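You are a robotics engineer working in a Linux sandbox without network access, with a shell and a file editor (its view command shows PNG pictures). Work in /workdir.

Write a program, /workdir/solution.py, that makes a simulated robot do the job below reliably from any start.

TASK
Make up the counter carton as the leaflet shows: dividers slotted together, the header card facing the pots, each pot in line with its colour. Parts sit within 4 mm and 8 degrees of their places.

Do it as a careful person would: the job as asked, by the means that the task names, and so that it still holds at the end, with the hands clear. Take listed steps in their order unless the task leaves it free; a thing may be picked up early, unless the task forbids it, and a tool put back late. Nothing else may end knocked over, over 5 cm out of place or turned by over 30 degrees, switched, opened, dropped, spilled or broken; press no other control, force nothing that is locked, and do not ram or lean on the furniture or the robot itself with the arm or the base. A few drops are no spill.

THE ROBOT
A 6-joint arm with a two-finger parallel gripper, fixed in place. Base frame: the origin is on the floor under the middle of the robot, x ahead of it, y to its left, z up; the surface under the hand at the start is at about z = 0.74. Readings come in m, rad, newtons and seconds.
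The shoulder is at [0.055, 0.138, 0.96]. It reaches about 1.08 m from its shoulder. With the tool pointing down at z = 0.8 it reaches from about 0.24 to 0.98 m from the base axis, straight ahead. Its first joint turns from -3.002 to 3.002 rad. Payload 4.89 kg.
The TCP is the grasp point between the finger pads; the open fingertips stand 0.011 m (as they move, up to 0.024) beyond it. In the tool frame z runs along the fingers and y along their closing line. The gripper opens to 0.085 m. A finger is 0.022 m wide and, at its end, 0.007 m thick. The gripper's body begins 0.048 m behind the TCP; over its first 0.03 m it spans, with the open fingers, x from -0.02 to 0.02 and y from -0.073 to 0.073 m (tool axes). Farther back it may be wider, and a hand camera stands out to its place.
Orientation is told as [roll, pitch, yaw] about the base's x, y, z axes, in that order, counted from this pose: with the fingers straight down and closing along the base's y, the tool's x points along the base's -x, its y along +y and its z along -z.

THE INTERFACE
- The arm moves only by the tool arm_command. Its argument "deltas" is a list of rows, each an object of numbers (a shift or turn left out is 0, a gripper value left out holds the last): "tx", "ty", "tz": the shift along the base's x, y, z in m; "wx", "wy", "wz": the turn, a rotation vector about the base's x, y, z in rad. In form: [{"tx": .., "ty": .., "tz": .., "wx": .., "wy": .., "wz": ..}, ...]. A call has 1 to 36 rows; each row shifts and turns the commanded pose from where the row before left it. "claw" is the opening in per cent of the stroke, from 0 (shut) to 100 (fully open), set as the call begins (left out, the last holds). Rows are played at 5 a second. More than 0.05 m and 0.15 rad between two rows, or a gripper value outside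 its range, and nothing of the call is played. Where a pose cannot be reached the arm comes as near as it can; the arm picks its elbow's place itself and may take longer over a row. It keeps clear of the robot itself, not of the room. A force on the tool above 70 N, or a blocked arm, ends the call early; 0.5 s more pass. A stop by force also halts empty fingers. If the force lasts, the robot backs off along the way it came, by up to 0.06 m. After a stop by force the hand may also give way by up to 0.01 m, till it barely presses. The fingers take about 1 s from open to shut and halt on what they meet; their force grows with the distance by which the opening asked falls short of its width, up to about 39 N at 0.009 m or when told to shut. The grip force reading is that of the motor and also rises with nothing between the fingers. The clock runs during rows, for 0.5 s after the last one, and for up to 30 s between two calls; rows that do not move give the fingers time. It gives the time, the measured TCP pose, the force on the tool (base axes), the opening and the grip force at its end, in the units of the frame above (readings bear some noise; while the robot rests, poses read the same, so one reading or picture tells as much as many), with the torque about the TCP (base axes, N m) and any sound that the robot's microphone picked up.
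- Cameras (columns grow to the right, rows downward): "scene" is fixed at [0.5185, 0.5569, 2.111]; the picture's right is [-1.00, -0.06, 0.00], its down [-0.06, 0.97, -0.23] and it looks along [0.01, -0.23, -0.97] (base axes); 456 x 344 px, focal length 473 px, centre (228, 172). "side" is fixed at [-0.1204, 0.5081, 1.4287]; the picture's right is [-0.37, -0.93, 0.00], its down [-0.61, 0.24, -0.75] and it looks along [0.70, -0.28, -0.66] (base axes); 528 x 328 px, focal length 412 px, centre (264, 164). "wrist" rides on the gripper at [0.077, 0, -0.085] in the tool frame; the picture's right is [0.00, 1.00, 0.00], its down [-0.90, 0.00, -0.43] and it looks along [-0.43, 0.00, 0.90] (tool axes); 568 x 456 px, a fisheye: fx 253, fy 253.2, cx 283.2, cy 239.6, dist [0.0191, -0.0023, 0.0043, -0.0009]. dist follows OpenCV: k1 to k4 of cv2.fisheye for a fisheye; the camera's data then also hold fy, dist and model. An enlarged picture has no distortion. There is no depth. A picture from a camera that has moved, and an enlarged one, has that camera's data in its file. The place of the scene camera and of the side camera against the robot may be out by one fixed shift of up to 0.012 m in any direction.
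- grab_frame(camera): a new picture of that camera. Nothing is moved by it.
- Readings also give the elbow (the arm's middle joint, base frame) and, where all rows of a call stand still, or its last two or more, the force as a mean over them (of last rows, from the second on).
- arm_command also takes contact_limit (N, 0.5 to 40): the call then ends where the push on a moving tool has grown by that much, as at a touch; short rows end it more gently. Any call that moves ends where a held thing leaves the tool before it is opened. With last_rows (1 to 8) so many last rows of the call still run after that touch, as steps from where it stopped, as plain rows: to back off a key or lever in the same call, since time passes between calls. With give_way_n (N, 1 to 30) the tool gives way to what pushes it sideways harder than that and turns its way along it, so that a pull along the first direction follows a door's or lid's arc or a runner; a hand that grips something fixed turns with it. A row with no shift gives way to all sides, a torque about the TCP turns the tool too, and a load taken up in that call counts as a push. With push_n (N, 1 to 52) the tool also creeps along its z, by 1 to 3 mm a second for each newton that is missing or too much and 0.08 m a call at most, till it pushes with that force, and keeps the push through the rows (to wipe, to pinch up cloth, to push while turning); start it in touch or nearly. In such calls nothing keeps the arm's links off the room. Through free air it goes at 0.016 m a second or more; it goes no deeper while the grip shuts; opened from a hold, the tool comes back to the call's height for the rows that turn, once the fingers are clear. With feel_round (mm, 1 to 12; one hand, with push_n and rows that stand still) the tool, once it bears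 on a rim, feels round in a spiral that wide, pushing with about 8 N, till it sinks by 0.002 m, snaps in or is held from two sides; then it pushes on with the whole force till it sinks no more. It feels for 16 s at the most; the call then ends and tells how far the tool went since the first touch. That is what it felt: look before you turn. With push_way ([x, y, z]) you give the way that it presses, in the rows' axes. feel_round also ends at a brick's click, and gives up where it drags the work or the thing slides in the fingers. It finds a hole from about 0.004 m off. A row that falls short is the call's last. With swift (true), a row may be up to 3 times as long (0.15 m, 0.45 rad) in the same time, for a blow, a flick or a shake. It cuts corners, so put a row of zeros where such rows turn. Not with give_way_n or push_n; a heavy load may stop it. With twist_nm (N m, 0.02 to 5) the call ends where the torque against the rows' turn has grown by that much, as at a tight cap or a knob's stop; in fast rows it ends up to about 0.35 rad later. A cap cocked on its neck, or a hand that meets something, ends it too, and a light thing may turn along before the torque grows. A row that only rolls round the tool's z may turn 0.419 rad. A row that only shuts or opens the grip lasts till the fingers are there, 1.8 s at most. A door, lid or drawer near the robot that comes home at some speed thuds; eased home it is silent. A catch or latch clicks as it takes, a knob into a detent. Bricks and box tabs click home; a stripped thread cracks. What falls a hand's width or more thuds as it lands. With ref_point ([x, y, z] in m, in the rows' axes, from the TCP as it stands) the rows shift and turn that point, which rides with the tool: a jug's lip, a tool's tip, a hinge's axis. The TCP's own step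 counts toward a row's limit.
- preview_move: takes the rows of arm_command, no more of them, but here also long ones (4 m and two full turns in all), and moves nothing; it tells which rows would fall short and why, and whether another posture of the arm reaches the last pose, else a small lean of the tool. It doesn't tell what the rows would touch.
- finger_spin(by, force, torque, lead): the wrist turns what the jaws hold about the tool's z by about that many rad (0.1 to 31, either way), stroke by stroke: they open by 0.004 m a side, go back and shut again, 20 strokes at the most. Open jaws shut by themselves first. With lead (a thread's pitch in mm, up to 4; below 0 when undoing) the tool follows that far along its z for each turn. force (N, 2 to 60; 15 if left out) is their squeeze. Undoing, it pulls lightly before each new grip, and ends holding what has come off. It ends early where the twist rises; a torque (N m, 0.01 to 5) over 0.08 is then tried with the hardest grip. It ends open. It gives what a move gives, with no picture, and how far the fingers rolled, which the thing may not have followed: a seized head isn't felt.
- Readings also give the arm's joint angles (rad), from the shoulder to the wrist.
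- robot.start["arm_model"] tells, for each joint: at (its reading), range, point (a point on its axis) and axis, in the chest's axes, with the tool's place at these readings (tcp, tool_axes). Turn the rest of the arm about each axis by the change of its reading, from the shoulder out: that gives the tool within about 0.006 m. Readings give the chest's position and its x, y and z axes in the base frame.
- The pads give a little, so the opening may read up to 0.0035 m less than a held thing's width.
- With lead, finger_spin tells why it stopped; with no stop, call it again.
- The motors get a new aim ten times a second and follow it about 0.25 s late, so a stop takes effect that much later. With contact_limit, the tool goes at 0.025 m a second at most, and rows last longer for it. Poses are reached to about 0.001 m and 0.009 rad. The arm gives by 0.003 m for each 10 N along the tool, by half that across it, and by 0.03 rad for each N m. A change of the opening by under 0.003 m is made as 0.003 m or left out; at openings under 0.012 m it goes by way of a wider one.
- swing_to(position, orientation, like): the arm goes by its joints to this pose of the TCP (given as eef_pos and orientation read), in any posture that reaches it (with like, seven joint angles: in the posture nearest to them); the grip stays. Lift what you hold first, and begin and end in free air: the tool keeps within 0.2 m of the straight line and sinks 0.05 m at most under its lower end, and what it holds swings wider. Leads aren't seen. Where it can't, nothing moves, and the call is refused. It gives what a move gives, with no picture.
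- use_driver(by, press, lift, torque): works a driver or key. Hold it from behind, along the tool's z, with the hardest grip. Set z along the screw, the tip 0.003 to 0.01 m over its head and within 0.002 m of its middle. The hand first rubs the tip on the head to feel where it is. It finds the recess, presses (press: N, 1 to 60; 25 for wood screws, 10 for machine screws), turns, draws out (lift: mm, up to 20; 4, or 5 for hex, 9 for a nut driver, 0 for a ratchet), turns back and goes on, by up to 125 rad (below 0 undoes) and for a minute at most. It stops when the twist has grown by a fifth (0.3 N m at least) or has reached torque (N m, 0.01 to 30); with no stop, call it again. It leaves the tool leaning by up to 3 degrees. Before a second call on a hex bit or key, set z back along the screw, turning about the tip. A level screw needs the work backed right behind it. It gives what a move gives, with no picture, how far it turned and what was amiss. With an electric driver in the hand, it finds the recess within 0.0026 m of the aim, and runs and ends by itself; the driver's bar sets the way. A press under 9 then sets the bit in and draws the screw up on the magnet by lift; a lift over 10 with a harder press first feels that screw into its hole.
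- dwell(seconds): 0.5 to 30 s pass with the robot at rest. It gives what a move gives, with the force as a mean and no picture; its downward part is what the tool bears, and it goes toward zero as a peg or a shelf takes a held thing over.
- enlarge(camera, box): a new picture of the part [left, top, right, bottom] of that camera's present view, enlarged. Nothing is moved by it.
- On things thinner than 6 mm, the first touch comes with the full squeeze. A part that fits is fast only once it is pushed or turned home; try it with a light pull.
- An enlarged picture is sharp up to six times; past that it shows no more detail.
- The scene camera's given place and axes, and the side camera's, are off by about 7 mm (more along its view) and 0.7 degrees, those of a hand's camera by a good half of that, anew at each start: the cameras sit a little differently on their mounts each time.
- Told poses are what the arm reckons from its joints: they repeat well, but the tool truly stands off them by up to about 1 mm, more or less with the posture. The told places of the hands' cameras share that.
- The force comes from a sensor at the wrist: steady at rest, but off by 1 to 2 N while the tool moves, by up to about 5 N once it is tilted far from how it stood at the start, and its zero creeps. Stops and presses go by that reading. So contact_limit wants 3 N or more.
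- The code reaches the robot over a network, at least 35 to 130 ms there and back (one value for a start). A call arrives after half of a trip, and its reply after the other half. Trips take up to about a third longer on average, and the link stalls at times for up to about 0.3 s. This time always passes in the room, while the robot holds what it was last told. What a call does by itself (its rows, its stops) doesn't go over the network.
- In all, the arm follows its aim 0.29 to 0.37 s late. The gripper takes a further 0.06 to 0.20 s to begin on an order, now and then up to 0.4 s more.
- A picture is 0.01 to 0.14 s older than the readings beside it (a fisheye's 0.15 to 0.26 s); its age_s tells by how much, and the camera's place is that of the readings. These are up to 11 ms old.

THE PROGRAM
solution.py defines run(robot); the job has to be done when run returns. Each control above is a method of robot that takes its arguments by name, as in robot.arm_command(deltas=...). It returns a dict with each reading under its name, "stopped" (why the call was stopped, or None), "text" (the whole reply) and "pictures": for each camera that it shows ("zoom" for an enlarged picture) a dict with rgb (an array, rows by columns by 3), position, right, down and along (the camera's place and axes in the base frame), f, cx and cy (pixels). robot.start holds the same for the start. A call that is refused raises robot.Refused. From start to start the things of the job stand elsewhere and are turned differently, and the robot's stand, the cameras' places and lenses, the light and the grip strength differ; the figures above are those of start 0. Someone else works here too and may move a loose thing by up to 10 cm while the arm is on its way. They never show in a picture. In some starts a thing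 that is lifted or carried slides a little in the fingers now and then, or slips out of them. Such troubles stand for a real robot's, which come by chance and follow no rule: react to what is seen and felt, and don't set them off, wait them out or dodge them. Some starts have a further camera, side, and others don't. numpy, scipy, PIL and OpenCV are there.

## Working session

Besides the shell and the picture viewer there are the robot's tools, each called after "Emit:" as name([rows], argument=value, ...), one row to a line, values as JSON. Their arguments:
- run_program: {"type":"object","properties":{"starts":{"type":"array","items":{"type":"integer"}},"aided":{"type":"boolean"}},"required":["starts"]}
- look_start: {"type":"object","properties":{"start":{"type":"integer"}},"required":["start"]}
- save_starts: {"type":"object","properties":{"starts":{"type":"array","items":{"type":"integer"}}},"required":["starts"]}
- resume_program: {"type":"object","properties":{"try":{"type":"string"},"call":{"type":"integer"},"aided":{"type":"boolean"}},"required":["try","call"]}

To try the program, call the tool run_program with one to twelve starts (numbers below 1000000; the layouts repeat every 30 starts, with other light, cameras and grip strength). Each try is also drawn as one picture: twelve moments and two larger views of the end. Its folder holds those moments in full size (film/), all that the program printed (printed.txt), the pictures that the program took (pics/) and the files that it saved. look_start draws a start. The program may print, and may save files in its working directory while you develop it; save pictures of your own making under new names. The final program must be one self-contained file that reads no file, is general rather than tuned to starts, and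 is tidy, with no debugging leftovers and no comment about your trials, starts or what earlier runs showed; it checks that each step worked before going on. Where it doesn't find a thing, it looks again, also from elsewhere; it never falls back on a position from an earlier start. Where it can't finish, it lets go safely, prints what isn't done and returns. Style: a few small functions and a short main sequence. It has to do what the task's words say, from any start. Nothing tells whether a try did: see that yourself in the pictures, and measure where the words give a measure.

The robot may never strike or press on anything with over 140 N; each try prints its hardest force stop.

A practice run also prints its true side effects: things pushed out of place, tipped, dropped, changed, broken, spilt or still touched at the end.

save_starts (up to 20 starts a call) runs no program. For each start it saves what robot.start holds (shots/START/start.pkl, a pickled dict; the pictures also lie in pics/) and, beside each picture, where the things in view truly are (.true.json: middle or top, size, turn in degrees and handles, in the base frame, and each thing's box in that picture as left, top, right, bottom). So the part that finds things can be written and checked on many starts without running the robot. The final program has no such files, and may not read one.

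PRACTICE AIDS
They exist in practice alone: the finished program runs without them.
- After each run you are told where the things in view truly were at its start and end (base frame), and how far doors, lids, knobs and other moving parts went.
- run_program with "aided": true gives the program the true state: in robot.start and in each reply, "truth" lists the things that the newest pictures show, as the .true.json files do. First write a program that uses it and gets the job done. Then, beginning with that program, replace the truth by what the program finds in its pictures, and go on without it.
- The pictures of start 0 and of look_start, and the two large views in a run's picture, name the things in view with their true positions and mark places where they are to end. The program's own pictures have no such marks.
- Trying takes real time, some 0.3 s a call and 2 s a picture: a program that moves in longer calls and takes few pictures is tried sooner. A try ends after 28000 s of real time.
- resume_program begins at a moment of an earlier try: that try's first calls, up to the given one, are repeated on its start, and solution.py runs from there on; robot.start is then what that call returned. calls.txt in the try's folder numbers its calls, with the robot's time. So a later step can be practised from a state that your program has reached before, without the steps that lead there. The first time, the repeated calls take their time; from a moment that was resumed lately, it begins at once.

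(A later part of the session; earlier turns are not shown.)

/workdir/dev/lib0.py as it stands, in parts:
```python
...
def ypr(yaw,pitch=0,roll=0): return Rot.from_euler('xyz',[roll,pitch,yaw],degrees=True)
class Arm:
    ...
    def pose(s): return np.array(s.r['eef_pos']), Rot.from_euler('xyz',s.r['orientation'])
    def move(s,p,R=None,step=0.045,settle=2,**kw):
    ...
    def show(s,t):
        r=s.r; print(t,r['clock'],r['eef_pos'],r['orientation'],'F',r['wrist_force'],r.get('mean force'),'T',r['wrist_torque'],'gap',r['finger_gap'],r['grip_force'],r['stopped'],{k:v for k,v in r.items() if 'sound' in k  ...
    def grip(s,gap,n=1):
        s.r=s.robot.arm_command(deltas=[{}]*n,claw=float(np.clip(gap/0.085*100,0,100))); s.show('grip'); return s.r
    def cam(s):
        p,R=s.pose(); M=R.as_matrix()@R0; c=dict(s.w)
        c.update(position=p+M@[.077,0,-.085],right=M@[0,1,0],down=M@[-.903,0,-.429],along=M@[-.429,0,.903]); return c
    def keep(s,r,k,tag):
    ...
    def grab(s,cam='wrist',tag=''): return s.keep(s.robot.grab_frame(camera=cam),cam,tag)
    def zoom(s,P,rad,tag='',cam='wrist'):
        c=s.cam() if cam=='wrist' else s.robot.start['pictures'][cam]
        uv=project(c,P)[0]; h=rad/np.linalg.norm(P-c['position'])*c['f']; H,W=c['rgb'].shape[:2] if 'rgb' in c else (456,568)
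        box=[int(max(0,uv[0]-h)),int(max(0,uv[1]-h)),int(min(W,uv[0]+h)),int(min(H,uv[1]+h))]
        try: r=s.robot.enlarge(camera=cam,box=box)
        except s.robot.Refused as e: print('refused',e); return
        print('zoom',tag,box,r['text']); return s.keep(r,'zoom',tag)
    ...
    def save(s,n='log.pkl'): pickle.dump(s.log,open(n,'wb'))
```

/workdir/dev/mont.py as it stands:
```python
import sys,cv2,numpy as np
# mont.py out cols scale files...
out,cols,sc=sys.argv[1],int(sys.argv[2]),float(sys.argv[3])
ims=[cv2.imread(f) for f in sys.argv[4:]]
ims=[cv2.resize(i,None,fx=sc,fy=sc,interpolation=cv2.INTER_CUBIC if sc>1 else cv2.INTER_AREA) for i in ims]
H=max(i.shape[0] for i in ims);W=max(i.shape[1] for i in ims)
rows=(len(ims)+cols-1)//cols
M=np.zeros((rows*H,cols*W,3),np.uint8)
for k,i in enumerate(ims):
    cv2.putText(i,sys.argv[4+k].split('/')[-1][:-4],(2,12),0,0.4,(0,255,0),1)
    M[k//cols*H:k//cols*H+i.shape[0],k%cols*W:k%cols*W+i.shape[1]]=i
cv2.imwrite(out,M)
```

View /workdir/pics/a.png

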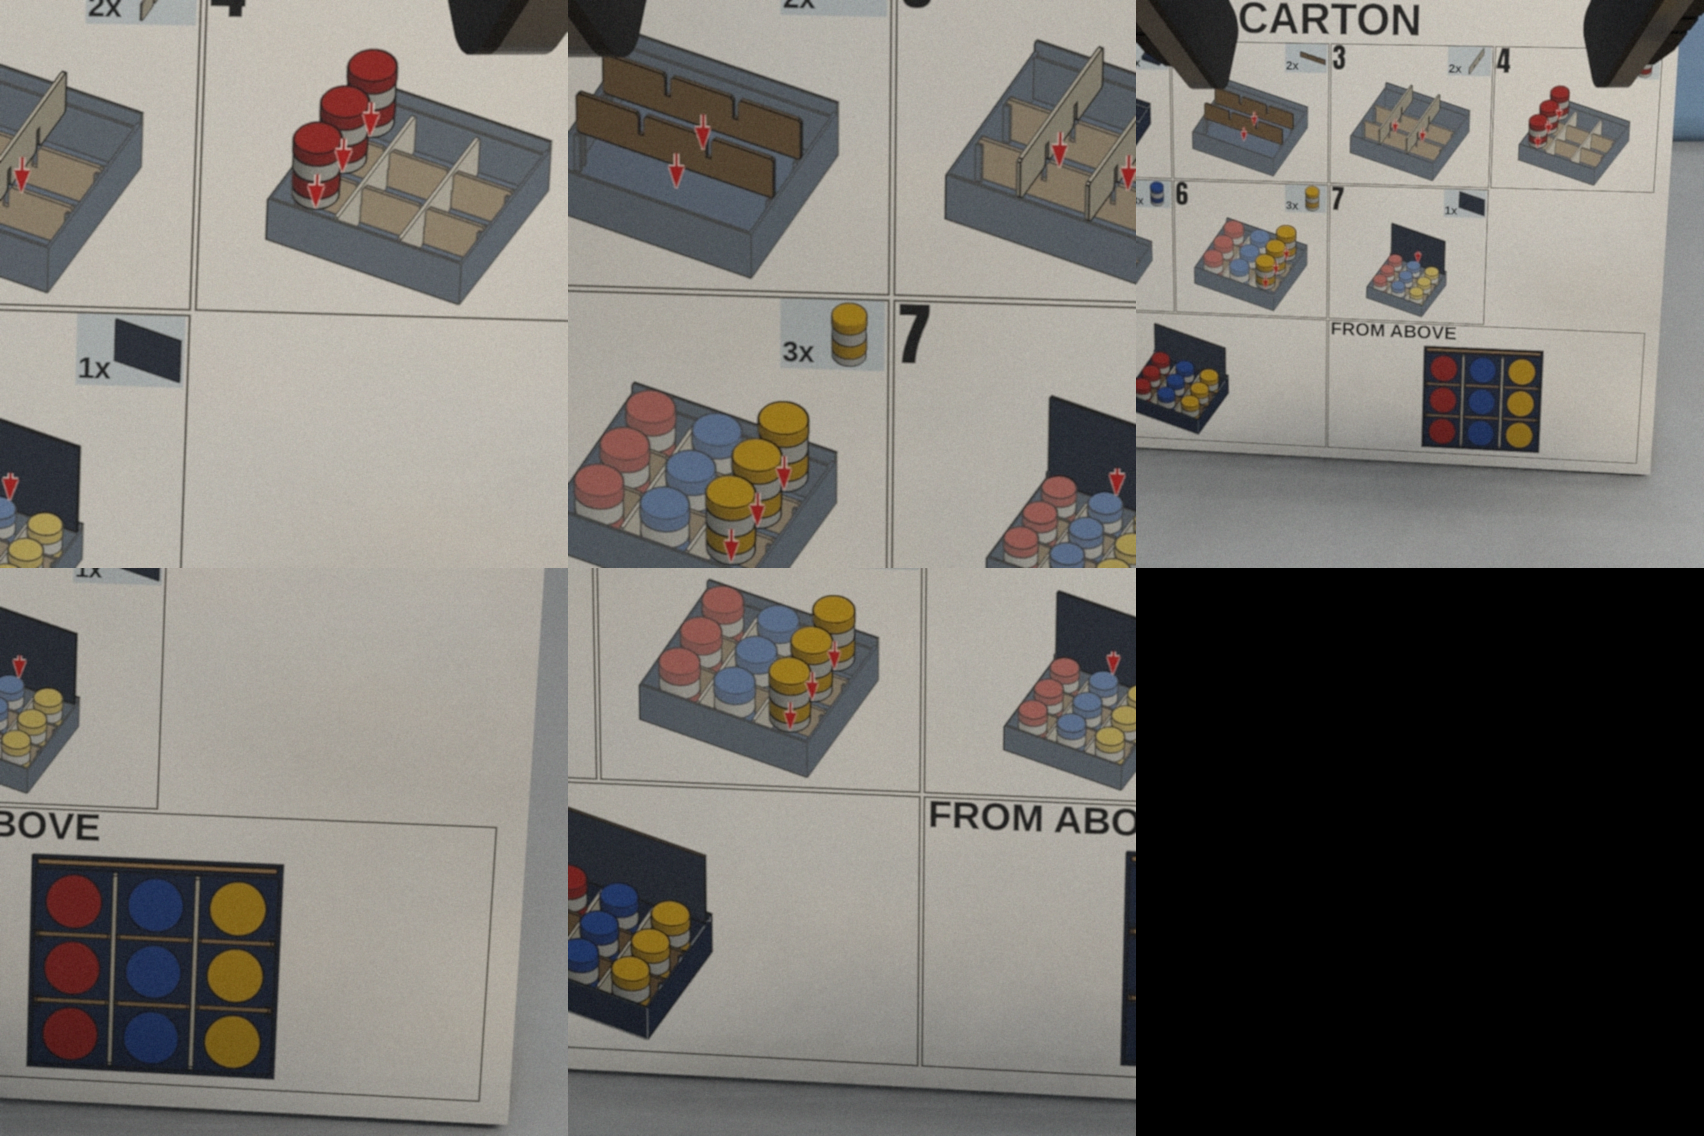

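View /workdir/pics/b.png

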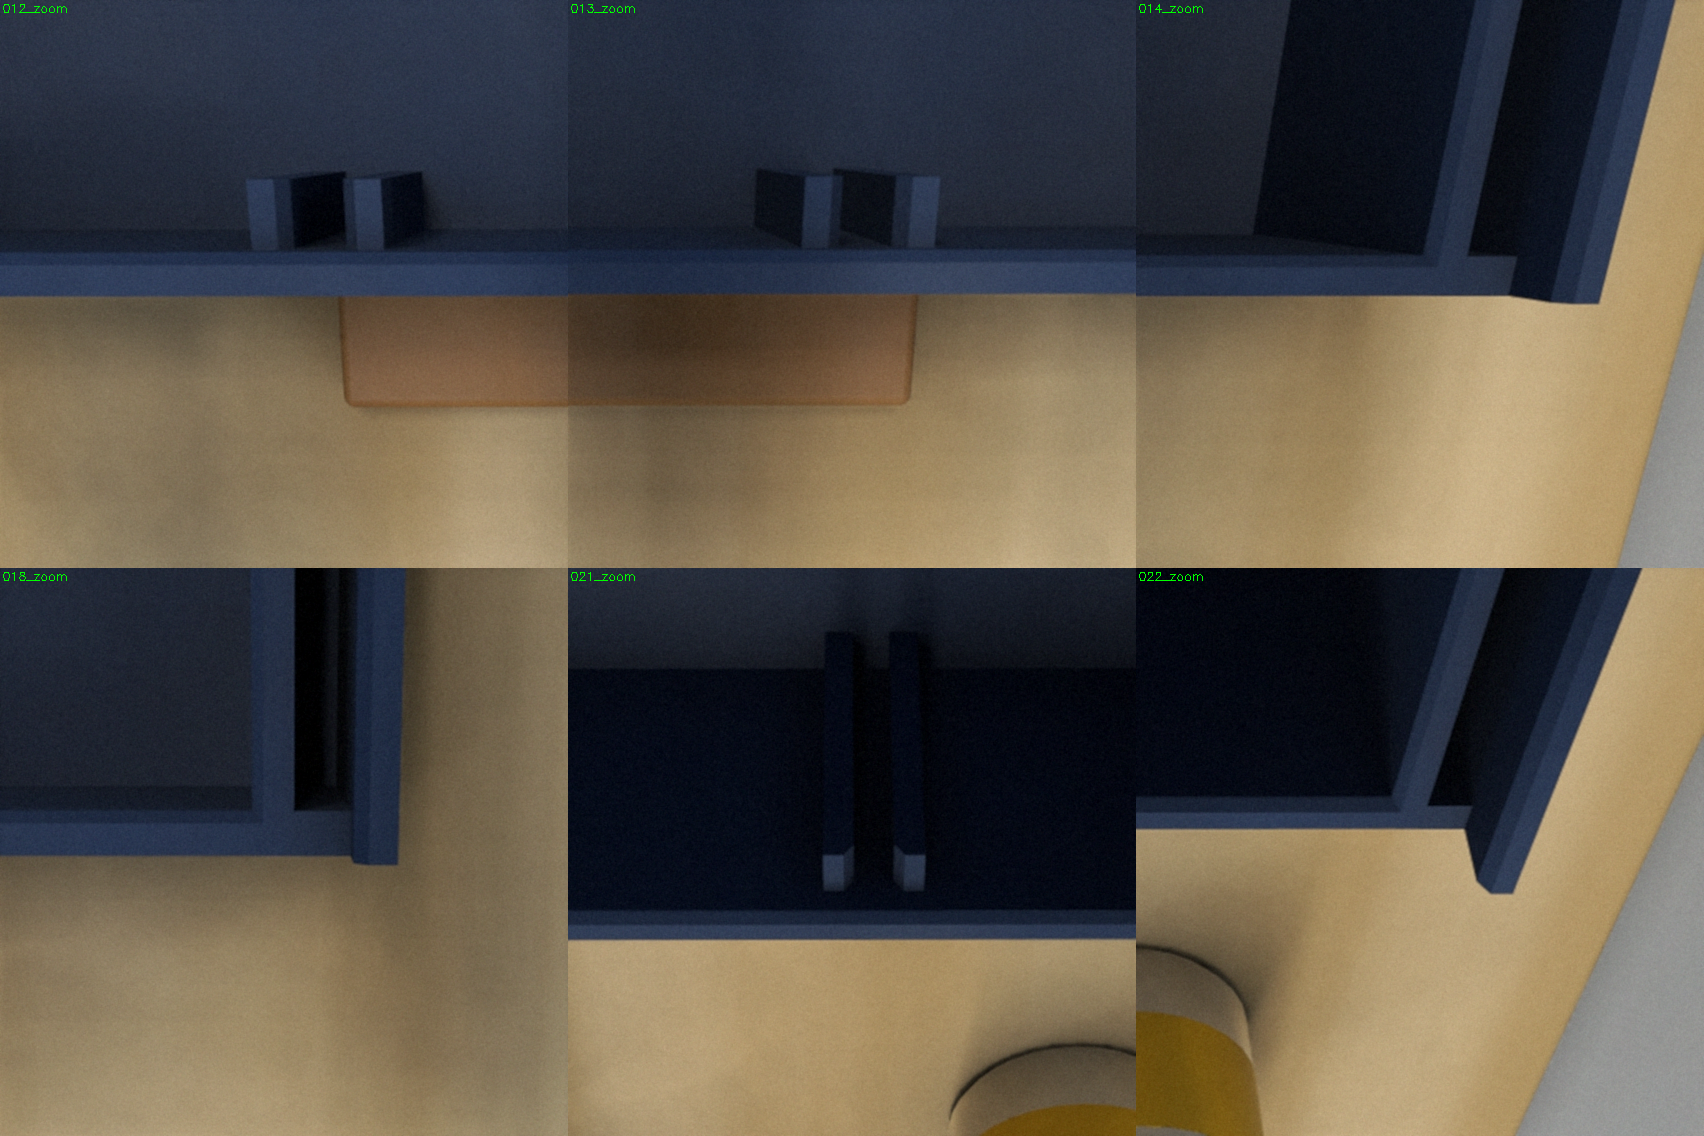

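View /workdir/pics/c.png

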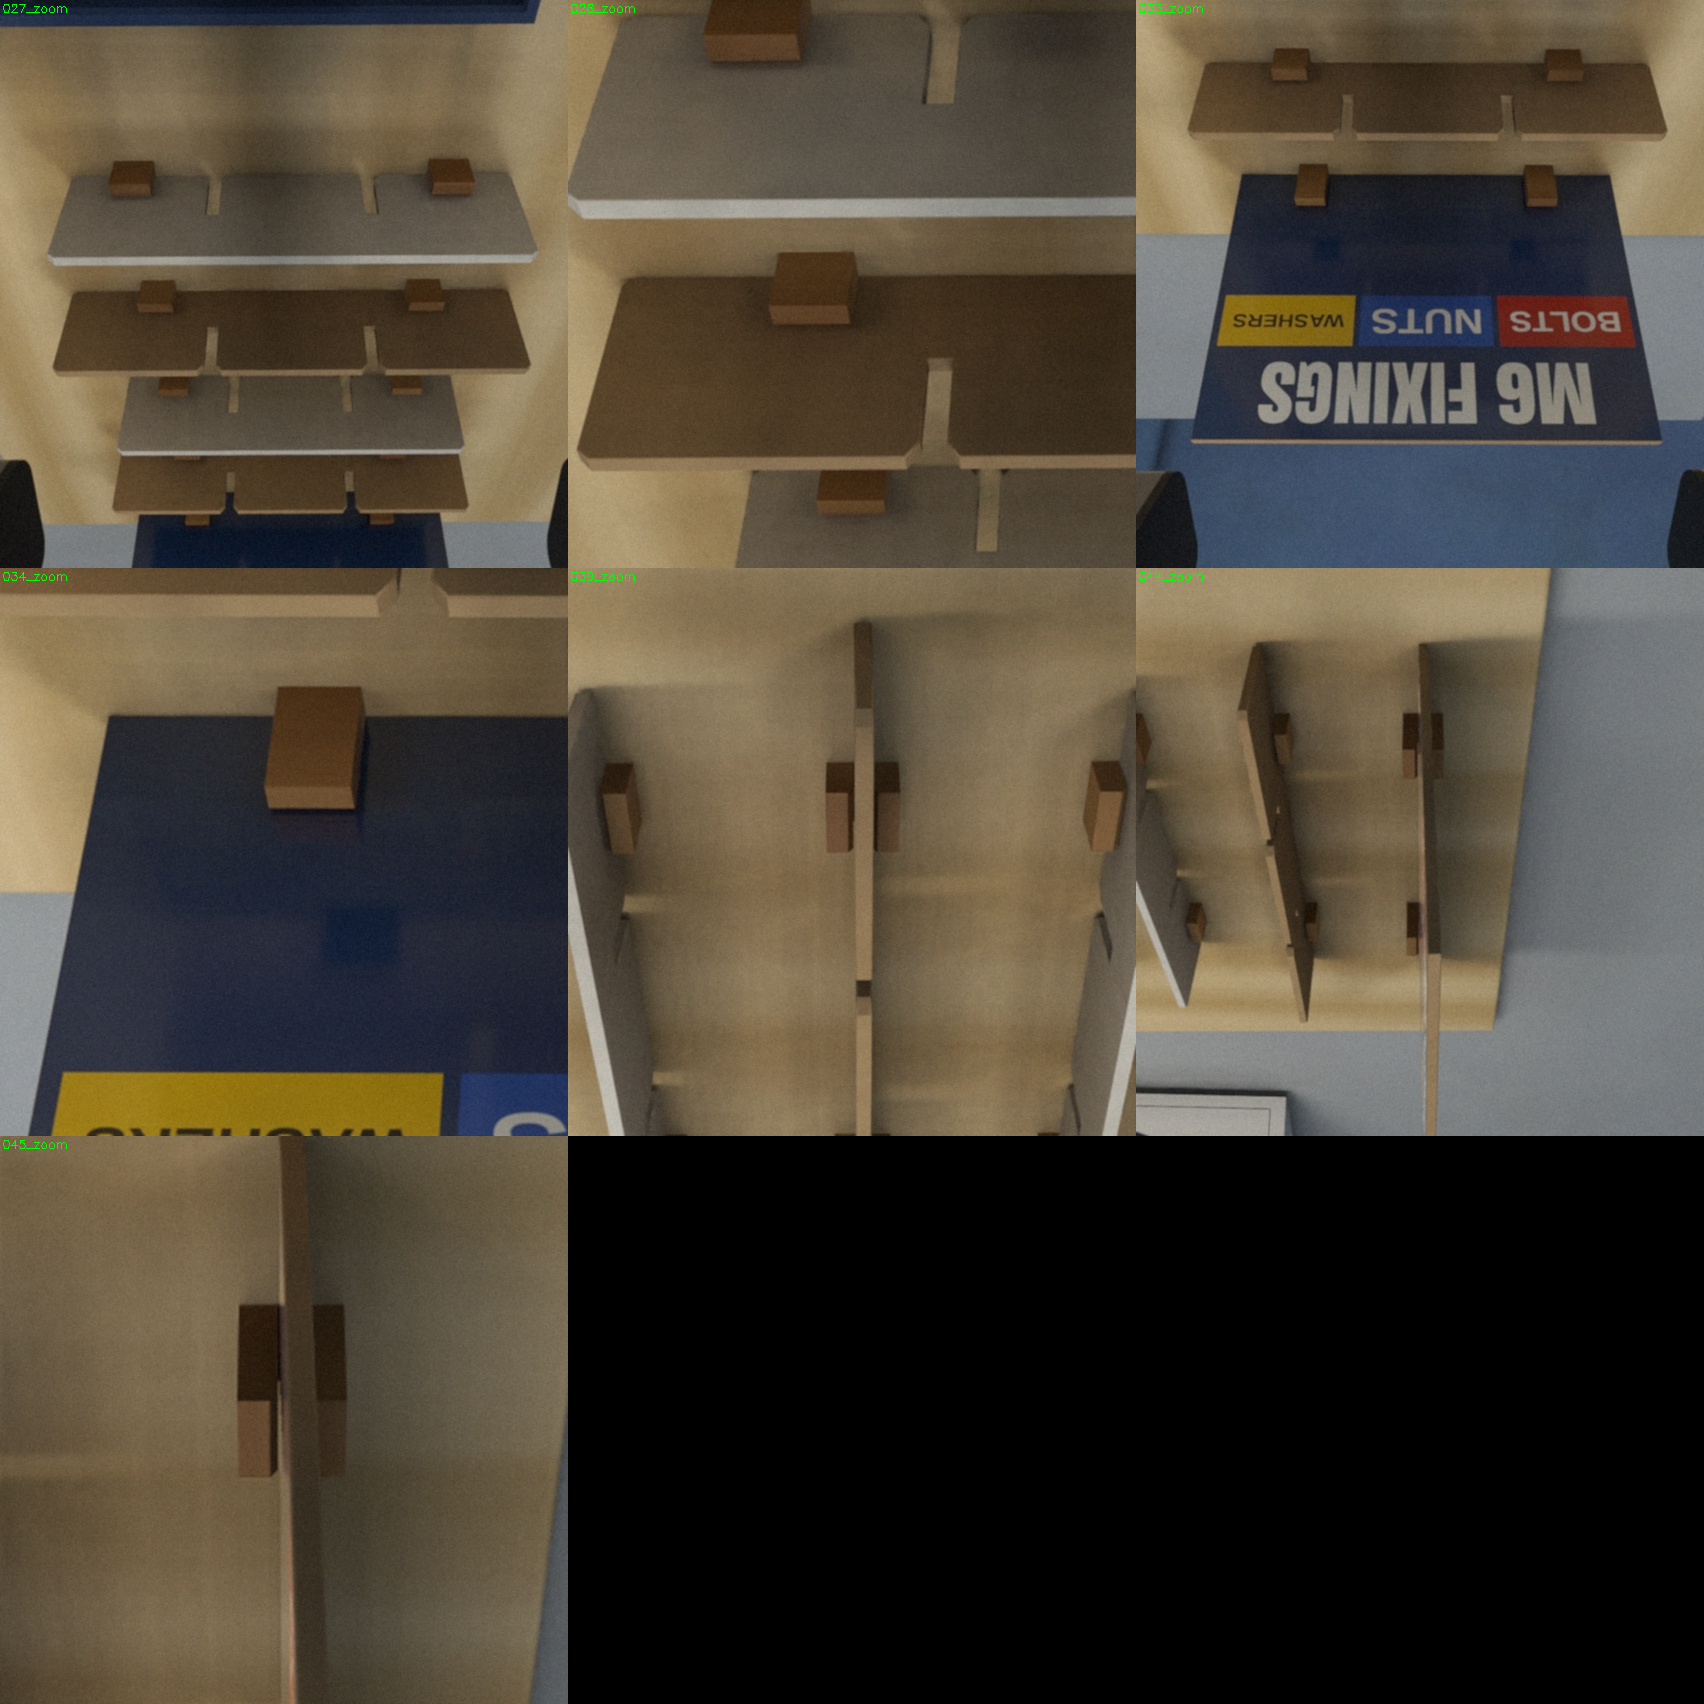

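```bash
cd /workdir; cat > dev/t1.py <<'E'
import pickle,numpy as np,cv2
from scipy.spatial.transform import Rotation as Rot
np.set_printoptions(precision=4,suppress=True,linewidth=200)
ims=[]
for s in range(30):
    d=pickle.load(open(f'shots/{s}/start.pkl','rb'));p=d['pictures']['wrist']
    M=Rot.from_euler('xyz',d['orientation']).as_matrix()@np.diag([-1,1,-1])
    if s<12: print(s,M.T@(p['position']-d['eef_pos']),M.T@p['right'],M.T@p['along'],p['f'],p['fy'],p['cx'],p['cy'],p['dist'],p['rgb'].shape, d['arm_model']['point'][0])
    ims.append(cv2.resize(p['rgb'],(454,365)))
cv2.imwrite('pics/a.png',np.vstack([np.hstack(ims[i:i+4]) for i in (0,4,8)])[:,:,::-1])
E
python3 dev/t1.py
```

```text
0 [ 0.0757 -0.     -0.0841] [0.0011 1.     0.0011] [-0.4291 -0.0006  0.9033] 253.0 253.2 283.2 239.6 [ 0.0191 -0.0023  0.0043 -0.0009] (456, 568, 3) [0.06, 0.0, 0.0]
1 [ 0.0759  0.0002 -0.0842] [-0.0011  1.     -0.0019] [-0.4291  0.0012  0.9032] 253.0 253.2 283.2 239.6 [ 0.0191 -0.0023  0.0043 -0.0009] (456, 568, 3) [0.06, 0.0, 0.0]
2 [ 0.0759  0.0001 -0.0843] [-0.0006  1.     -0.0005] [-0.4291  0.0001  0.9033] 253.0 253.2 283.2 239.6 [ 0.0191 -0.0023  0.0043 -0.0009] (456, 568, 3) [0.06, 0.0, 0.0]
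3 [ 0.0759  0.0001 -0.084 ] [-0.0007  1.      0.0019] [-0.4288 -0.0021  0.9034] 253.0 253.2 283.2 239.6 [ 0.0191 -0.0023  0.0043 -0.0009] (456, 568, 3) [0.06, 0.0, 0.0]
4 [ 0.0758  0.0001 -0.0842] [-0.001   1.     -0.0001] [-0.4292 -0.0004  0.9033] 253.0 253.2 283.2 239.6 [ 0.0191 -0.0023  0.0043 -0.0009] (456, 568, 3) [0.06, 0.0, 0.0]
5 [ 0.0759 -0.0001 -0.0842] [-0.0001  1.     -0.0007] [-0.4291  0.0005  0.9033] 253.0 253.2 283.2 239.6 [ 0.0191 -0.0023  0.0043 -0.0009] (456, 568, 3) [0.06, 0.0, 0.0]
6 [ 0.0757  0.     -0.0839] [0.     1.     0.0002] [-0.4301 -0.0002  0.9028] 253.0 253.2 283.2 239.6 [ 0.0191 -0.0023  0.0043 -0.0009] (456, 568, 3) [0.06, 0.0, 0.0]
7 [ 0.076   0.0001 -0.0842] [-0.0023  1.      0.    ] [-0.4296 -0.001   0.903 ] 253.0 253.2 283.2 239.6 [ 0.0191 -0.0023  0.0043 -0.0009] (456, 568, 3) [0.06, 0.0, 0.0]
8 [ 0.0757 -0.0001 -0.0844] [0.0005 1.     0.0001] [-0.4297  0.0002  0.9031] 253.0 253.2 283.2 239.6 [ 0.0191 -0.0023  0.0043 -0.0009] (456, 568, 3) [0.06, 0.0, 0.0]
9 [ 0.0759 -0.0001 -0.0841] [0.001  1.     0.0001] [-0.4313  0.0004  0.9022] 253.0 253.2 283.2 239.6 [ 0.0191 -0.0023  0.0043 -0.0009] (456, 568, 3) [0.06, 0.0, 0.0]
10 [ 0.0757 -0.0002 -0.0842] [ 0.0012  1.     -0.0019] [-0.4289  0.0022  0.9033] 253.0 253.2 283.2 239.6 [ 0.0191 -0.0023  0.0043 -0.0009] (456, 568, 3) [0.06, 0.0, 0.0]
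11 [ 0.0761  0.0001 -0.0842] [0.0009 1.     0.0002] [-0.4314  0.0002  0.9021] 253.0 253.2 283.2 239.6 [ 0.0191 -0.0023  0.0043 -0.0009] (456, 568, 3) [0.06, 0.0, 0.0]
```

View /workdir/pics/a.png

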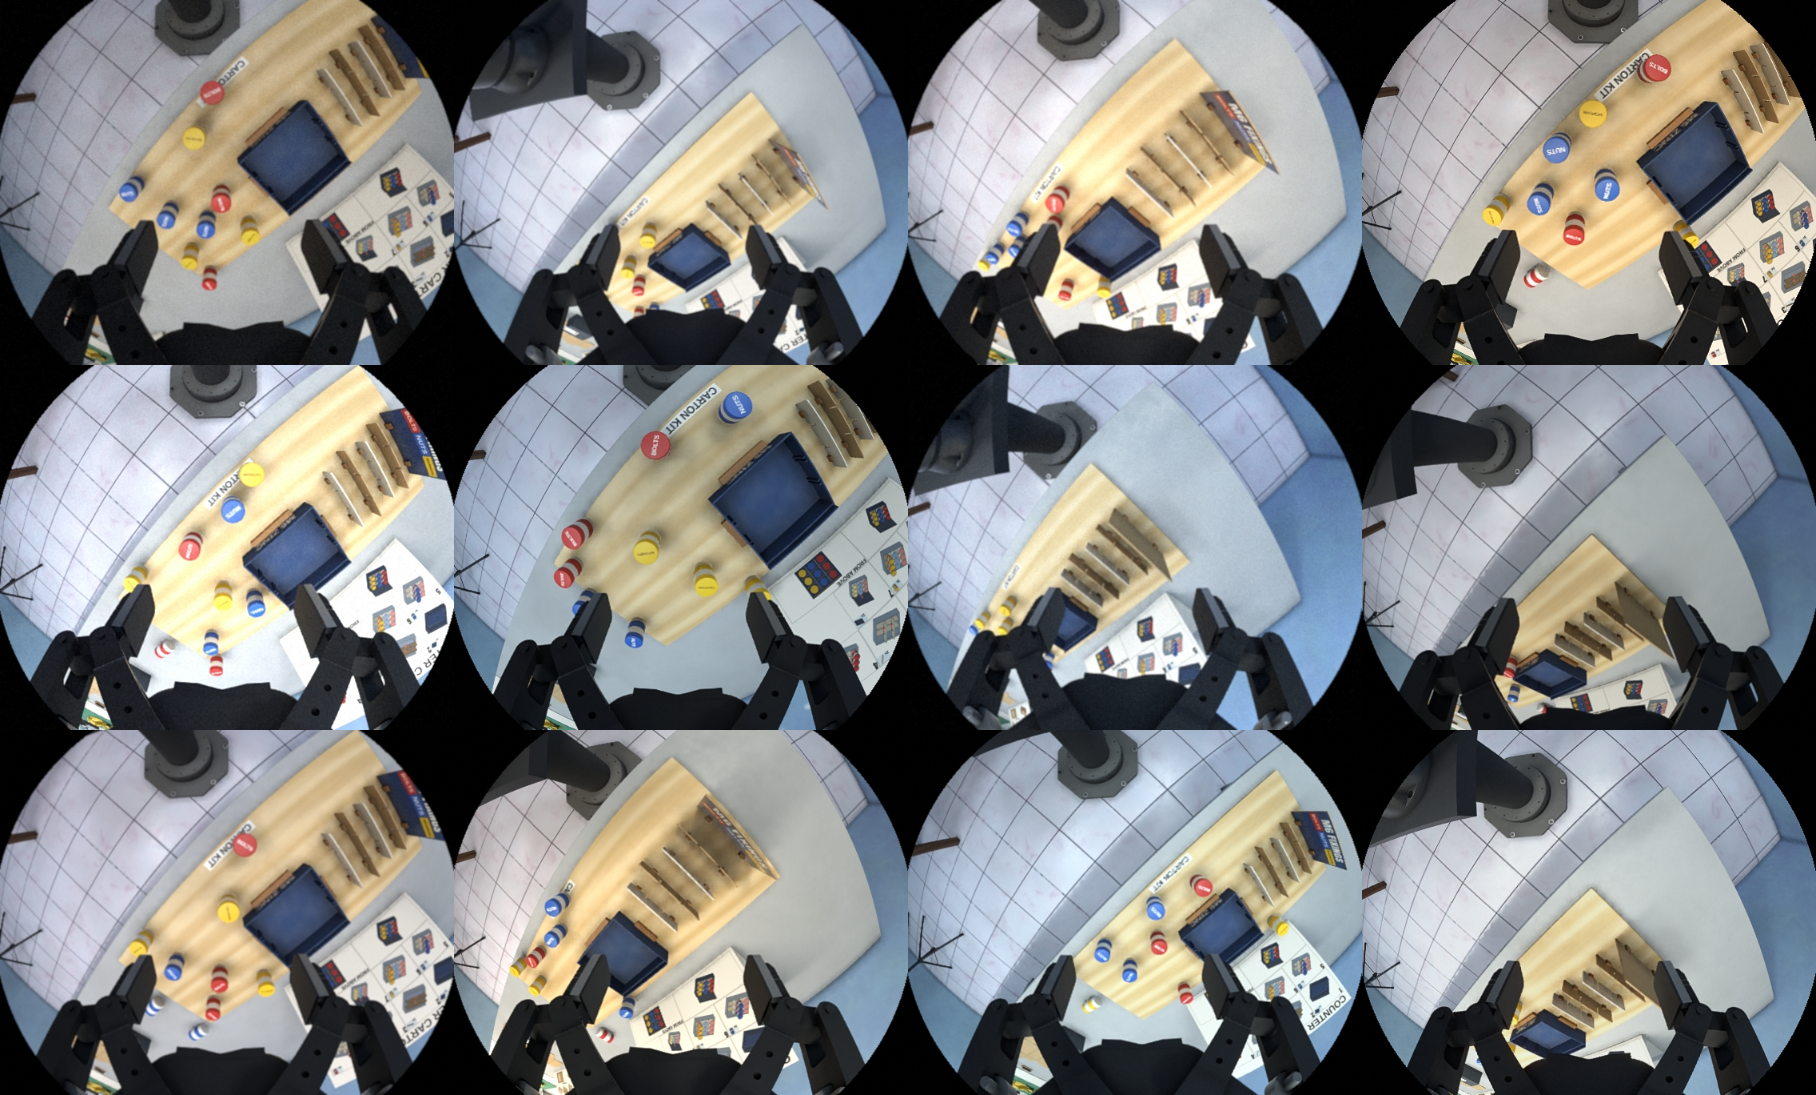

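```bash
cd /workdir; sed -i 's/\[.077,0,-.085\]/[.0758,0,-.0842]/g' dev/lib0.py; python3 - <<'E'
s=open('/workdir/dev/lib0.py').read()
s=s.replace("R0=np","_L=open('log.txt','w')\ndef print(*a): _L.write(' '.join(map(str,a))+'\\n'); _L.flush()\nR0=np",1)
open('/workdir/dev/lib0.py','w').write(s)
E
cat > dev/e2.py <<'E'
def run(robot):
    a=Arm(robot)
    B=0.215*U+0.57*V+0.749*Z; P=lambda u,v,z:B+(u*U+v*V+z*Z)/1000
    def tr(n):
        for t in a.r['truth']:
            if n in t['name']:
                c=(np.array(t['centre'])-B)*1000; print('   T',t['name'],np.round([c@U,c@V,c[2]],1),t['yaw'],t['tilt'],t['foot_top_z'])
    print('target',P(-200,20,120))
    a.move(P(-200,20,200),ypr(45),claw=20)
    a.move(P(-200,20,120),ypr(45))
    for i in range(2):
        a.r=robot.arm_command(deltas=[{}]*2); a.show('still'); p=a.grab(); print(p['position'],p['right'],p['along'])
    for i in range(3):
        a.move(P(-200,20,120),ypr(45)); p=a.grab(); print(p['position'],p['right'],p['along'])
    for i in range(4):
        a.r=robot.arm_command(deltas=[dict(tx=0.0003,wz=0.002),{},{}]); a.show('step')
    for i in range(4):
        a.r=robot.arm_command(deltas=[dict(tx=-0.0003,wz=-0.002),{},{}]); a.show('step')
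    print('target',P(-200,20,42))
    a.move(P(-200,20,70),ypr(45))
    a.move(P(-200,20,42),ypr(45),contact_limit=5); a.grab()
    a.grip(0); tr('long'); a.grab()
    a.move(P(-200,20,120),ypr(45),step=0.01); tr('long'); a.grab(); tr('long')
    a.zoom(P(-200,-50,116),0.03,'inhand');a.zoom(P(-200,90,116),0.04,'inhand')
    a.move(P(0,68.5,120),ypr(-45)); tr('long')
    a.zoom(P(0,68.5,170),0.12,'grip','side')
    print('target',P(0,68.5,92))
    a.move(P(0,68.5,92),ypr(-45)); a.move(P(0,68.5,92),ypr(-45)); a.grab(); tr('long')
    a.zoom(P(-75,68.5,80),0.02,'inhand')
    a.move(P(0,68.5,40),ypr(-45),contact_limit=5,step=0.003); tr('long'); print(a.r['text']);a.grab()
    a.grip(0.015); tr('long')
    a.move(P(0,68.5,200),ypr(-45)); a.grab();tr('long')
    a.move(P(-300,20,200),ypr(45))
    a.move(P(-300,20,120),ypr(45))
    a.move(P(-300,20,45),ypr(45),contact_limit=3,step=0.003); tr('head');print(a.r['text']);a.grab()
    a.zoom(P(-300,20,100),0.12,'grip','side')
    a.move(P(-300,20,200),ypr(45))
    a.move(P(-200,-20,200),ypr(-20,-40))
    for g in (0.0,0.044,0.085):
        a.grip(g); a.zoom(P(-200,-20,200)-0.05*a.pose()[1].apply([0,0,-1]),0.11,'grip','side')
    a.move(P(-200,-20,200),Rot.from_euler('z',0)*ypr(-20,-40)*ypr(90),claw=0)
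    a.zoom(P(-200,-20,200)-0.08*a.pose()[1].apply([0,0,-1]),0.14,'grip','side')
    a.save()
E
cat dev/lib0.py dev/e2.py > solution.py
```

```text
(no output)
```

Emit:
run_program(starts=[0], aided=true)

```text
start 0: the program ran to its end; ended at 70 s after 55 calls; force stops 0; side effects: none; picture: runs/006_start0/film.png
truly, at the start (base frame, m): long divider middle [0.428, 0.407, 0.768], turned -135.0 degrees; short divider middle [0.463, 0.371, 0.768], turned -135.0 degrees; long divider middle [0.357, 0.477, 0.768], turned -135.0 degrees; short divider middle [0.392, 0.442, 0.768], turned -135.0 degrees; red bolt pot middle [0.472, 0.13, 0.779], turned -66.0 degrees; red bolt pot middle [0.903, 0.108, 0.779], turned 21.0 degrees; red bolt pot middle [0.667, 0.142, 0.779], turned 16.0 degrees; blue nut pot middle [0.645, -0.04, 0.779], turned 98.0 degrees; blue nut pot middle [0.728, 0.11, 0.779], turned -14.0 degrees; blue nut pot middle [0.706, 0.03, 0.779], turned -25.0 degrees; yellow washer pot middle [0.746, 0.202, 0.779], turned -33.0 degrees; yellow washer pot middle [0.823, 0.066, 0.779], turned 140.0 degrees; yellow washer pot middle [0.546, 0.099, 0.779], turned -99.0 degrees; header card middle [0.32, 0.515, 0.811], turned 45.0 degrees; carton kit board middle [0.555, 0.251, 0.754], turned -45.0 degrees; counter carton middle [0.589, 0.285, 0.774], turned -45.0 degrees
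truly, at the end (base frame, m): long divider middle [0.603, 0.301, 0.772], turned 135.0 degrees; short divider middle [0.463, 0.371, 0.768], turned -135.0 degrees; long divider middle [0.357, 0.477, 0.768], turned -135.0 degrees; short divider middle [0.392, 0.442, 0.768], turned -135.0 degrees; red bolt pot middle [0.472, 0.13, 0.779], turned -66.0 degrees; red bolt pot middle [0.903, 0.108, 0.779], turned 21.0 degrees; red bolt pot middle [0.667, 0.142, 0.779], turned 16.0 degrees; blue nut pot middle [0.645, -0.04, 0.779], turned 98.0 degrees; blue nut pot middle [0.728, 0.11, 0.779], turned -14.0 degrees; blue nut pot middle [0.706, 0.03, 0.779], turned -25.0 degrees; yellow washer pot middle [0.746, 0.202, 0.779], turned -33.0 degrees; yellow washer pot middle [0.823, 0.066, 0.779], turned 140.0 degrees; yellow washer pot middle [0.546, 0.099, 0.779], turned -99.0 degrees; header card middle [0.319, 0.515, 0.811], turned 45.0 degrees; counter carton middle [0.589, 0.286, 0.774], turned -45.0 degrees; carton kit board middle [0.555, 0.251, 0.754], turned -45.0 degrees
```

```bash
cd /workdir; R=$(ls -d runs/*|tail -1); cut -c1-220 $R/log.txt | grep -v '^chest\|^elbow\|^joint'; ls $R/pics/*.png | xargs -n1 basename | tr '\n' ' '
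```

```text
target [0.4277996 0.4065864 0.869    ]
move 2.6 [0.4276, 0.407, 0.9484] [0.0, 0.002, 0.784] F [0.2, -0.8, 0.0] [0.12, 0.21, 0.06] T [0.14, 0.01, 0.0] gap 0.0173 0.1 None {}
move 4.2 [0.428, 0.406, 0.8695] [0.0, 0.002, 0.784] F [0.3, -0.1, 0.2] [0.55, 0.11, -0.01] T [0.01, 0.05, 0.0] gap 0.0173 0.1 None {}
still 5.3 [0.428, 0.406, 0.8696] [0.0, 0.002, 0.784] F [0.6, 0.0, 0.7] [0.25, -0.1, 0.54] T [-0.01, 0.09, 0.0] gap 0.0173 0.2 None {}
[0.3741 0.3527 0.9538] [-7.070e-01  7.072e-01 -1.000e-04] [ 0.3027  0.3026 -0.9038]
still 6.7 [0.428, 0.406, 0.8696] [0.0, 0.002, 0.784] F [0.1, -0.2, 0.4] [0.26, -0.13, 0.54] T [0.02, 0.02, 0.0] gap 0.0173 0.2 None {}
[0.3741 0.3527 0.9538] [-7.071e-01  7.071e-01 -1.000e-04] [ 0.3027  0.3026 -0.9038]
move 8.3 [0.4277, 0.4069, 0.8687] [0.0, 0.002, 0.784] F [0.2, -0.5, 1.0] [0.29, -0.42, 0.82] T [0.07, 0.04, -0.01] gap 0.0173 0.0 None {}
[0.3741 0.3535 0.953 ] [-0.707   0.7072  0.    ] [ 0.3026  0.3025 -0.9038]
move 9.8 [0.4276, 0.4069, 0.8688] [-0.007, -0.005, 0.792] F [0.7, -0.1, 0.5] [0.57, -0.19, 0.49] T [0.0, 0.11, 0.0] gap 0.0173 0.0 None {}
[0.3737 0.3529 0.9525] [-0.7132  0.7008 -0.0057] [ 0.3079  0.3059 -0.9009]
move 11.3 [0.428, 0.4057, 0.8696] [0.007, -0.003, 0.784] F [0.0, 0.2, 0.4] [0.02, -0.16, 0.48] T [-0.04, 0.01, 0.0] gap 0.0173 0.1 None {}
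[0.3744 0.3517 0.9534] [-0.707   0.7072  0.0064] [ 0.3022  0.3104 -0.9013]
step 12.9 [0.428, 0.4057, 0.8695] [0.005, -0.004, 0.784] F [0.3, 0.0, 0.4] [-0.01, -0.04, 0.47] T [-0.02, 0.06, 0.0] gap 0.0173 0.1 None {}
step 14.3 [0.4288, 0.406, 0.8697] [0.005, -0.004, 0.784] F [0.1, 0.8, 0.4] [0.1, 0.47, 0.34] T [-0.12, 0.01, 0.01] gap 0.0173 0.1 None {}
step 15.7 [0.4288, 0.406, 0.8698] [0.005, -0.004, 0.784] F [0.4, 0.3, 0.5] [0.08, 0.53, 0.35] T [-0.05, 0.05, 0.01] gap 0.0173 0.0 None {}
step 17.0 [0.4289, 0.406, 0.8698] [0.005, -0.003, 0.792] F [-0.3, 0.7, 0.4] [-0.14, 0.49, 0.37] T [-0.1, -0.04, 0.0] gap 0.0173 0.0 None {}
step 18.4 [0.4288, 0.406, 0.8698] [0.005, -0.003, 0.792] F [-0.2, 0.7, 0.5] [-0.15, 0.52, 0.36] T [-0.11, -0.02, 0.01] gap 0.0173 0.1 None {}
step 19.8 [0.4289, 0.406, 0.8698] [0.007, -0.004, 0.783] F [-0.2, 0.3, -0.2] [-0.07, 0.43, 0.12] T [-0.05, -0.02, 0.0] gap 0.0173 0.1 None {}
step 21.2 [0.4289, 0.406, 0.8698] [0.007, -0.004, 0.783] F [-0.1, 0.3, 0.1] [-0.11, 0.37, 0.02] T [-0.05, -0.02, 0.0] gap 0.0173 0.0 None {}
step 22.6 [0.428, 0.4059, 0.8696] [0.006, -0.003, 0.784] F [0.4, 0.0, 0.1] [0.08, 0.1, 0.12] T [0.01, 0.05, 0.0] gap 0.0173 0.2 None {}
target [0.4277996 0.4065864 0.791    ]
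move 24.2 [0.4282, 0.407, 0.8186] [0.0, 0.001, 0.784] F [-0.2, -0.4, 0.5] [0.08, 0.18, 0.25] T [0.06, -0.04, 0.01] gap 0.0173 0.2 None {}
move 26.4 [0.4277, 0.4066, 0.7914] [0.0, 0.001, 0.784] F [0.3, 0.3, 0.7] [0.28, 0.26, 0.72] T [-0.06, 0.03, 0.01] gap 0.0173 0.2 None {}
grip 28.2 [0.4277, 0.4066, 0.7914] [0.0, 0.0, 0.784] F [0.4, 0.1, 0.6] [0.28, 0.3, 0.75] T [-0.03, 0.05, 0.01] gap 0.0029 33.7 None {}
   T long divider [-200.2   20.4   19. ] -135.0 0 [0.749, 0.787]
   T long divider [-299.9   19.7   19. ] -135.0 0 [0.749, 0.787]
move 31.1 [0.4272, 0.4061, 0.8691] [0.0, 0.001, 0.784] F [0.0, -0.3, 0.1] [-0.02, -0.24, -0.14] T [0.05, 0.0, 0.0] gap 0.0029 33.8 None {}
   T long divider [-200.2   19.    97. ] -135.0 0 [0.827, 0.865]
   T long divider [-299.9   19.7   19. ] -135.0 0 [0.749, 0.787]
   T long divider [-200.2   19.    97. ] -135.0 0 [0.827, 0.865]
   T long divider [-299.9   19.7   19. ] -135.0 0 [0.749, 0.787]
zoom inhand [197, 60, 368, 231] 2.63 times; it has an f, cx and cy of its own
zoom inhand [224, 329, 342, 447] 3.18 times; it has an f, cx and cy of its own
move 35.2 [0.6038, 0.2998, 0.8688] [0.002, 0.002, -0.782] F [0.1, 0.5, -0.1] [-0.11, 0.1, 0.1] T [-0.07, 0.01, -0.01] gap 0.0029 33.4 None {}
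   T long divider [-0.7 69.9 96. ] 135.0 0 [0.826, 0.864]
   T long divider [-299.9   19.7   19. ] -135.0 0 [0.749, 0.787]
zoom grip [175, 60, 284, 168] 3.04 times; it has an f, cx and cy of its own
target [0.60351564 0.29945972 0.841     ]
move 36.7 [0.604, 0.2988, 0.8408] [-0.004, -0.005, -0.786] F [0.0, -0.3, 0.5] [0.44, 0.04, 0.27] T [0.03, -0.01, 0.0] gap 0.0029 34.2 None {}
move 38.1 [0.603, 0.2997, 0.8409] [0.002, 0.002, -0.786] F [0.2, -0.5, 0.4] [0.35, -0.15, 0.16] T [0.07, 0.03, 0.01] gap 0.0029 33.4 None {}
   T long divider [-0.7 68.5 69. ] 135.0 0 [0.799, 0.837]
   T long divider [-299.9   19.7   19. ] -135.0 0 [0.749, 0.787]
zoom inhand [230, 77, 336, 183] 4.27 times; it has an f, cx and cy of its own
move 42.7 [0.6029, 0.2999, 0.7954] [0.002, 0.002, -0.786] F [0.5, 0.7, 0.8] None T [-0.08, 0.06, 0.01] gap 0.0029 34.0 stopped in row 18: the force on the tool changed by as much as was asked; the commanded pose now lies
   T long divider [-1.5 69.2 23. ] 135.0 0 [0.753, 0.791]
   T long divider [-299.9   19.7   19. ] -135.0 0 [0.749, 0.787]
clock: 42.7
eef_pos: [0.6029, 0.2999, 0.7954]
orientation: [0.002, 0.002, -0.786]
wrist_force: [0.5, 0.7, 0.8]
wrist_torque: [-0.08, 0.06, 0.01]
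finger_gap: 0.0029
grip_force: 34.0
stopped in row 18: the force on the tool changed by as much as was asked; the commanded pose now lies on the row's line, as far along as the tool got
grip 44.3 [0.6029, 0.2999, 0.7954] [0.002, 0.002, -0.786] F [-0.1, 0.5, 0.2] [0.21, 0.56, 0.48] T [-0.06, 0.01, 0.01] gap 0.0149 0.0 None {}
   T long divider [-1.5 69.2 23. ] 135.0 0 [0.753, 0.791]
   T long divider [-299.9   19.7   19. ] -135.0 0 [0.749, 0.787]
move 46.2 [0.6037, 0.2995, 0.9494] [-0.005, -0.002, -0.785] F [0.4, 0.0, -0.6] [0.02, -0.07, -0.15] T [0.0, 0.07, 0.0] gap 0.0149 0.0 None {}
   T long divider [-1.5 69.2 23. ] 135.0 0 [0.753, 0.791]
   T long divider [-299.9   19.7   19. ] -135.0 0 [0.749, 0.787]
move 50.0 [0.3565, 0.4768, 0.9493] [0.0, 0.002, 0.79] F [0.4, 0.0, 0.2] [-0.04, 0.45, 0.17] T [0.01, 0.05, -0.01] gap 0.0149 0.1 None {}
move 51.6 [0.3572, 0.4771, 0.8687] [0.0, 0.001, 0.78] F [0.2, -0.3, 0.1] [0.73, 0.11, -0.02] T [0.05, 0.03, 0.01] gap 0.0149 0.0 None {}
move 55.7 [0.3575, 0.4777, 0.8247] [0.0, 0.001, 0.78] F [0.0, 0.0, 0.6] None T [-0.02, -0.01, -0.01] gap 0.0149 0.1 stopped in row 17: the force on the tool changed by as much as was asked; the commanded pose now lies on
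   T header card [-353.6   19.7   62. ] 45.0 2 [0.749, 0.874]
clock: 55.7
eef_pos: [0.3575, 0.4777, 0.8247]
orientation: [0.0, 0.001, 0.78]
wrist_force: [0.0, 0.0, 0.6]
wrist_torque: [-0.02, -0.01, -0.01]
finger_gap: 0.0149
grip_force: 0.1
stopped in row 17: the force on the tool changed by as much as was asked; the commanded pose now lies on the row's line, as far along as the tool got
zoom grip [113, 176, 245, 308] 2.49 times; it has an f, cx and cy of its own
move 57.8 [0.3572, 0.4771, 0.9489] [0.0, 0.002, 0.789] F [0.8, -0.1, 0.3] [0.15, -0.33, 0.44] T [0.02, 0.13, -0.01] gap 0.0149 0.0 None {}
move 61.0 [0.3988, 0.3786, 0.9491] [0.004, -0.7, -0.347] F [0.3, -0.4, -0.6] [0.13, -0.64, -0.8] T [0.01, -0.01, -0.05] gap 0.0149 0.1 None {}
grip 62.1 [0.3988, 0.3786, 0.9491] [0.004, -0.7, -0.347] F [-0.1, -0.8, -0.8] [0.03, -0.57, -0.82] T [0.05, -0.06, -0.01] gap 0.0 31.3 None {}
zoom grip [152, 99, 287, 234] 2.43 times; it has an f, cx and cy of its own
grip 64.1 [0.3988, 0.3786, 0.9491] [0.004, -0.7, -0.347] F [0.1, -0.2, -0.4] [0.05, -0.56, -0.85] T [0.0, -0.01, -0.06] gap 0.0439 0.0 None {}
zoom grip [152, 99, 287, 234] 2.43 times; it has an f, cx and cy of its own
grip 65.8 [0.3988, 0.3786, 0.9491] [0.004, -0.7, -0.347] F [-0.1, -0.7, -1.2] [0.04, -0.57, -0.86] T [0.03, -0.1, -0.01] gap 0.0852 0.0 None {}
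zoom grip [152, 99, 287, 234] 2.43 times; it has an f, cx and cy of its own
move 69.5 [0.4, 0.3783, 0.9494] [-0.704, -0.003, 1.223] F [-0.1, -0.4, -0.9] [-0.18, -0.35, -0.83] T [0.02, -0.09, -0.05] gap 0.0 30.3 None {}
zoom grip [128, 74, 308, 254] 1.82 times; it has an f, cx and cy of its own
000_scene.png 000_side.png 000_wrist.png 005_wrist.png 007_wrist.png 009_wrist.png 011_wrist.png 014_wrist.png 027_wrist.png 030_wrist.png 032_wrist.png 033_zoom.png 034_zoom.png 037_zoom.png 040_wrist.png 041_zoom.png 044_wrist.png 047_wrist.png 053_wrist.png 054_zoom.png 059_zoom.png 061_zoom.png 063_zoom.png 066_zoom.png 
```

```bash
cd /workdir; P=runs/006_start0/pics; python3 dev/mont.py pics/a.png 3 1 $P/032_wrist.png $P/033_zoom.png $P/034_zoom.png $P/040_wrist.png $P/041_zoom.png $P/047_wrist.png; python3 dev/mont.py pics/b.png 3 1 $P/037_zoom.png $P/054_zoom.png $P/059_zoom.png $P/061_zoom.png $P/063_zoom.png $P/066_zoom.png
```

```text
(no output)
```

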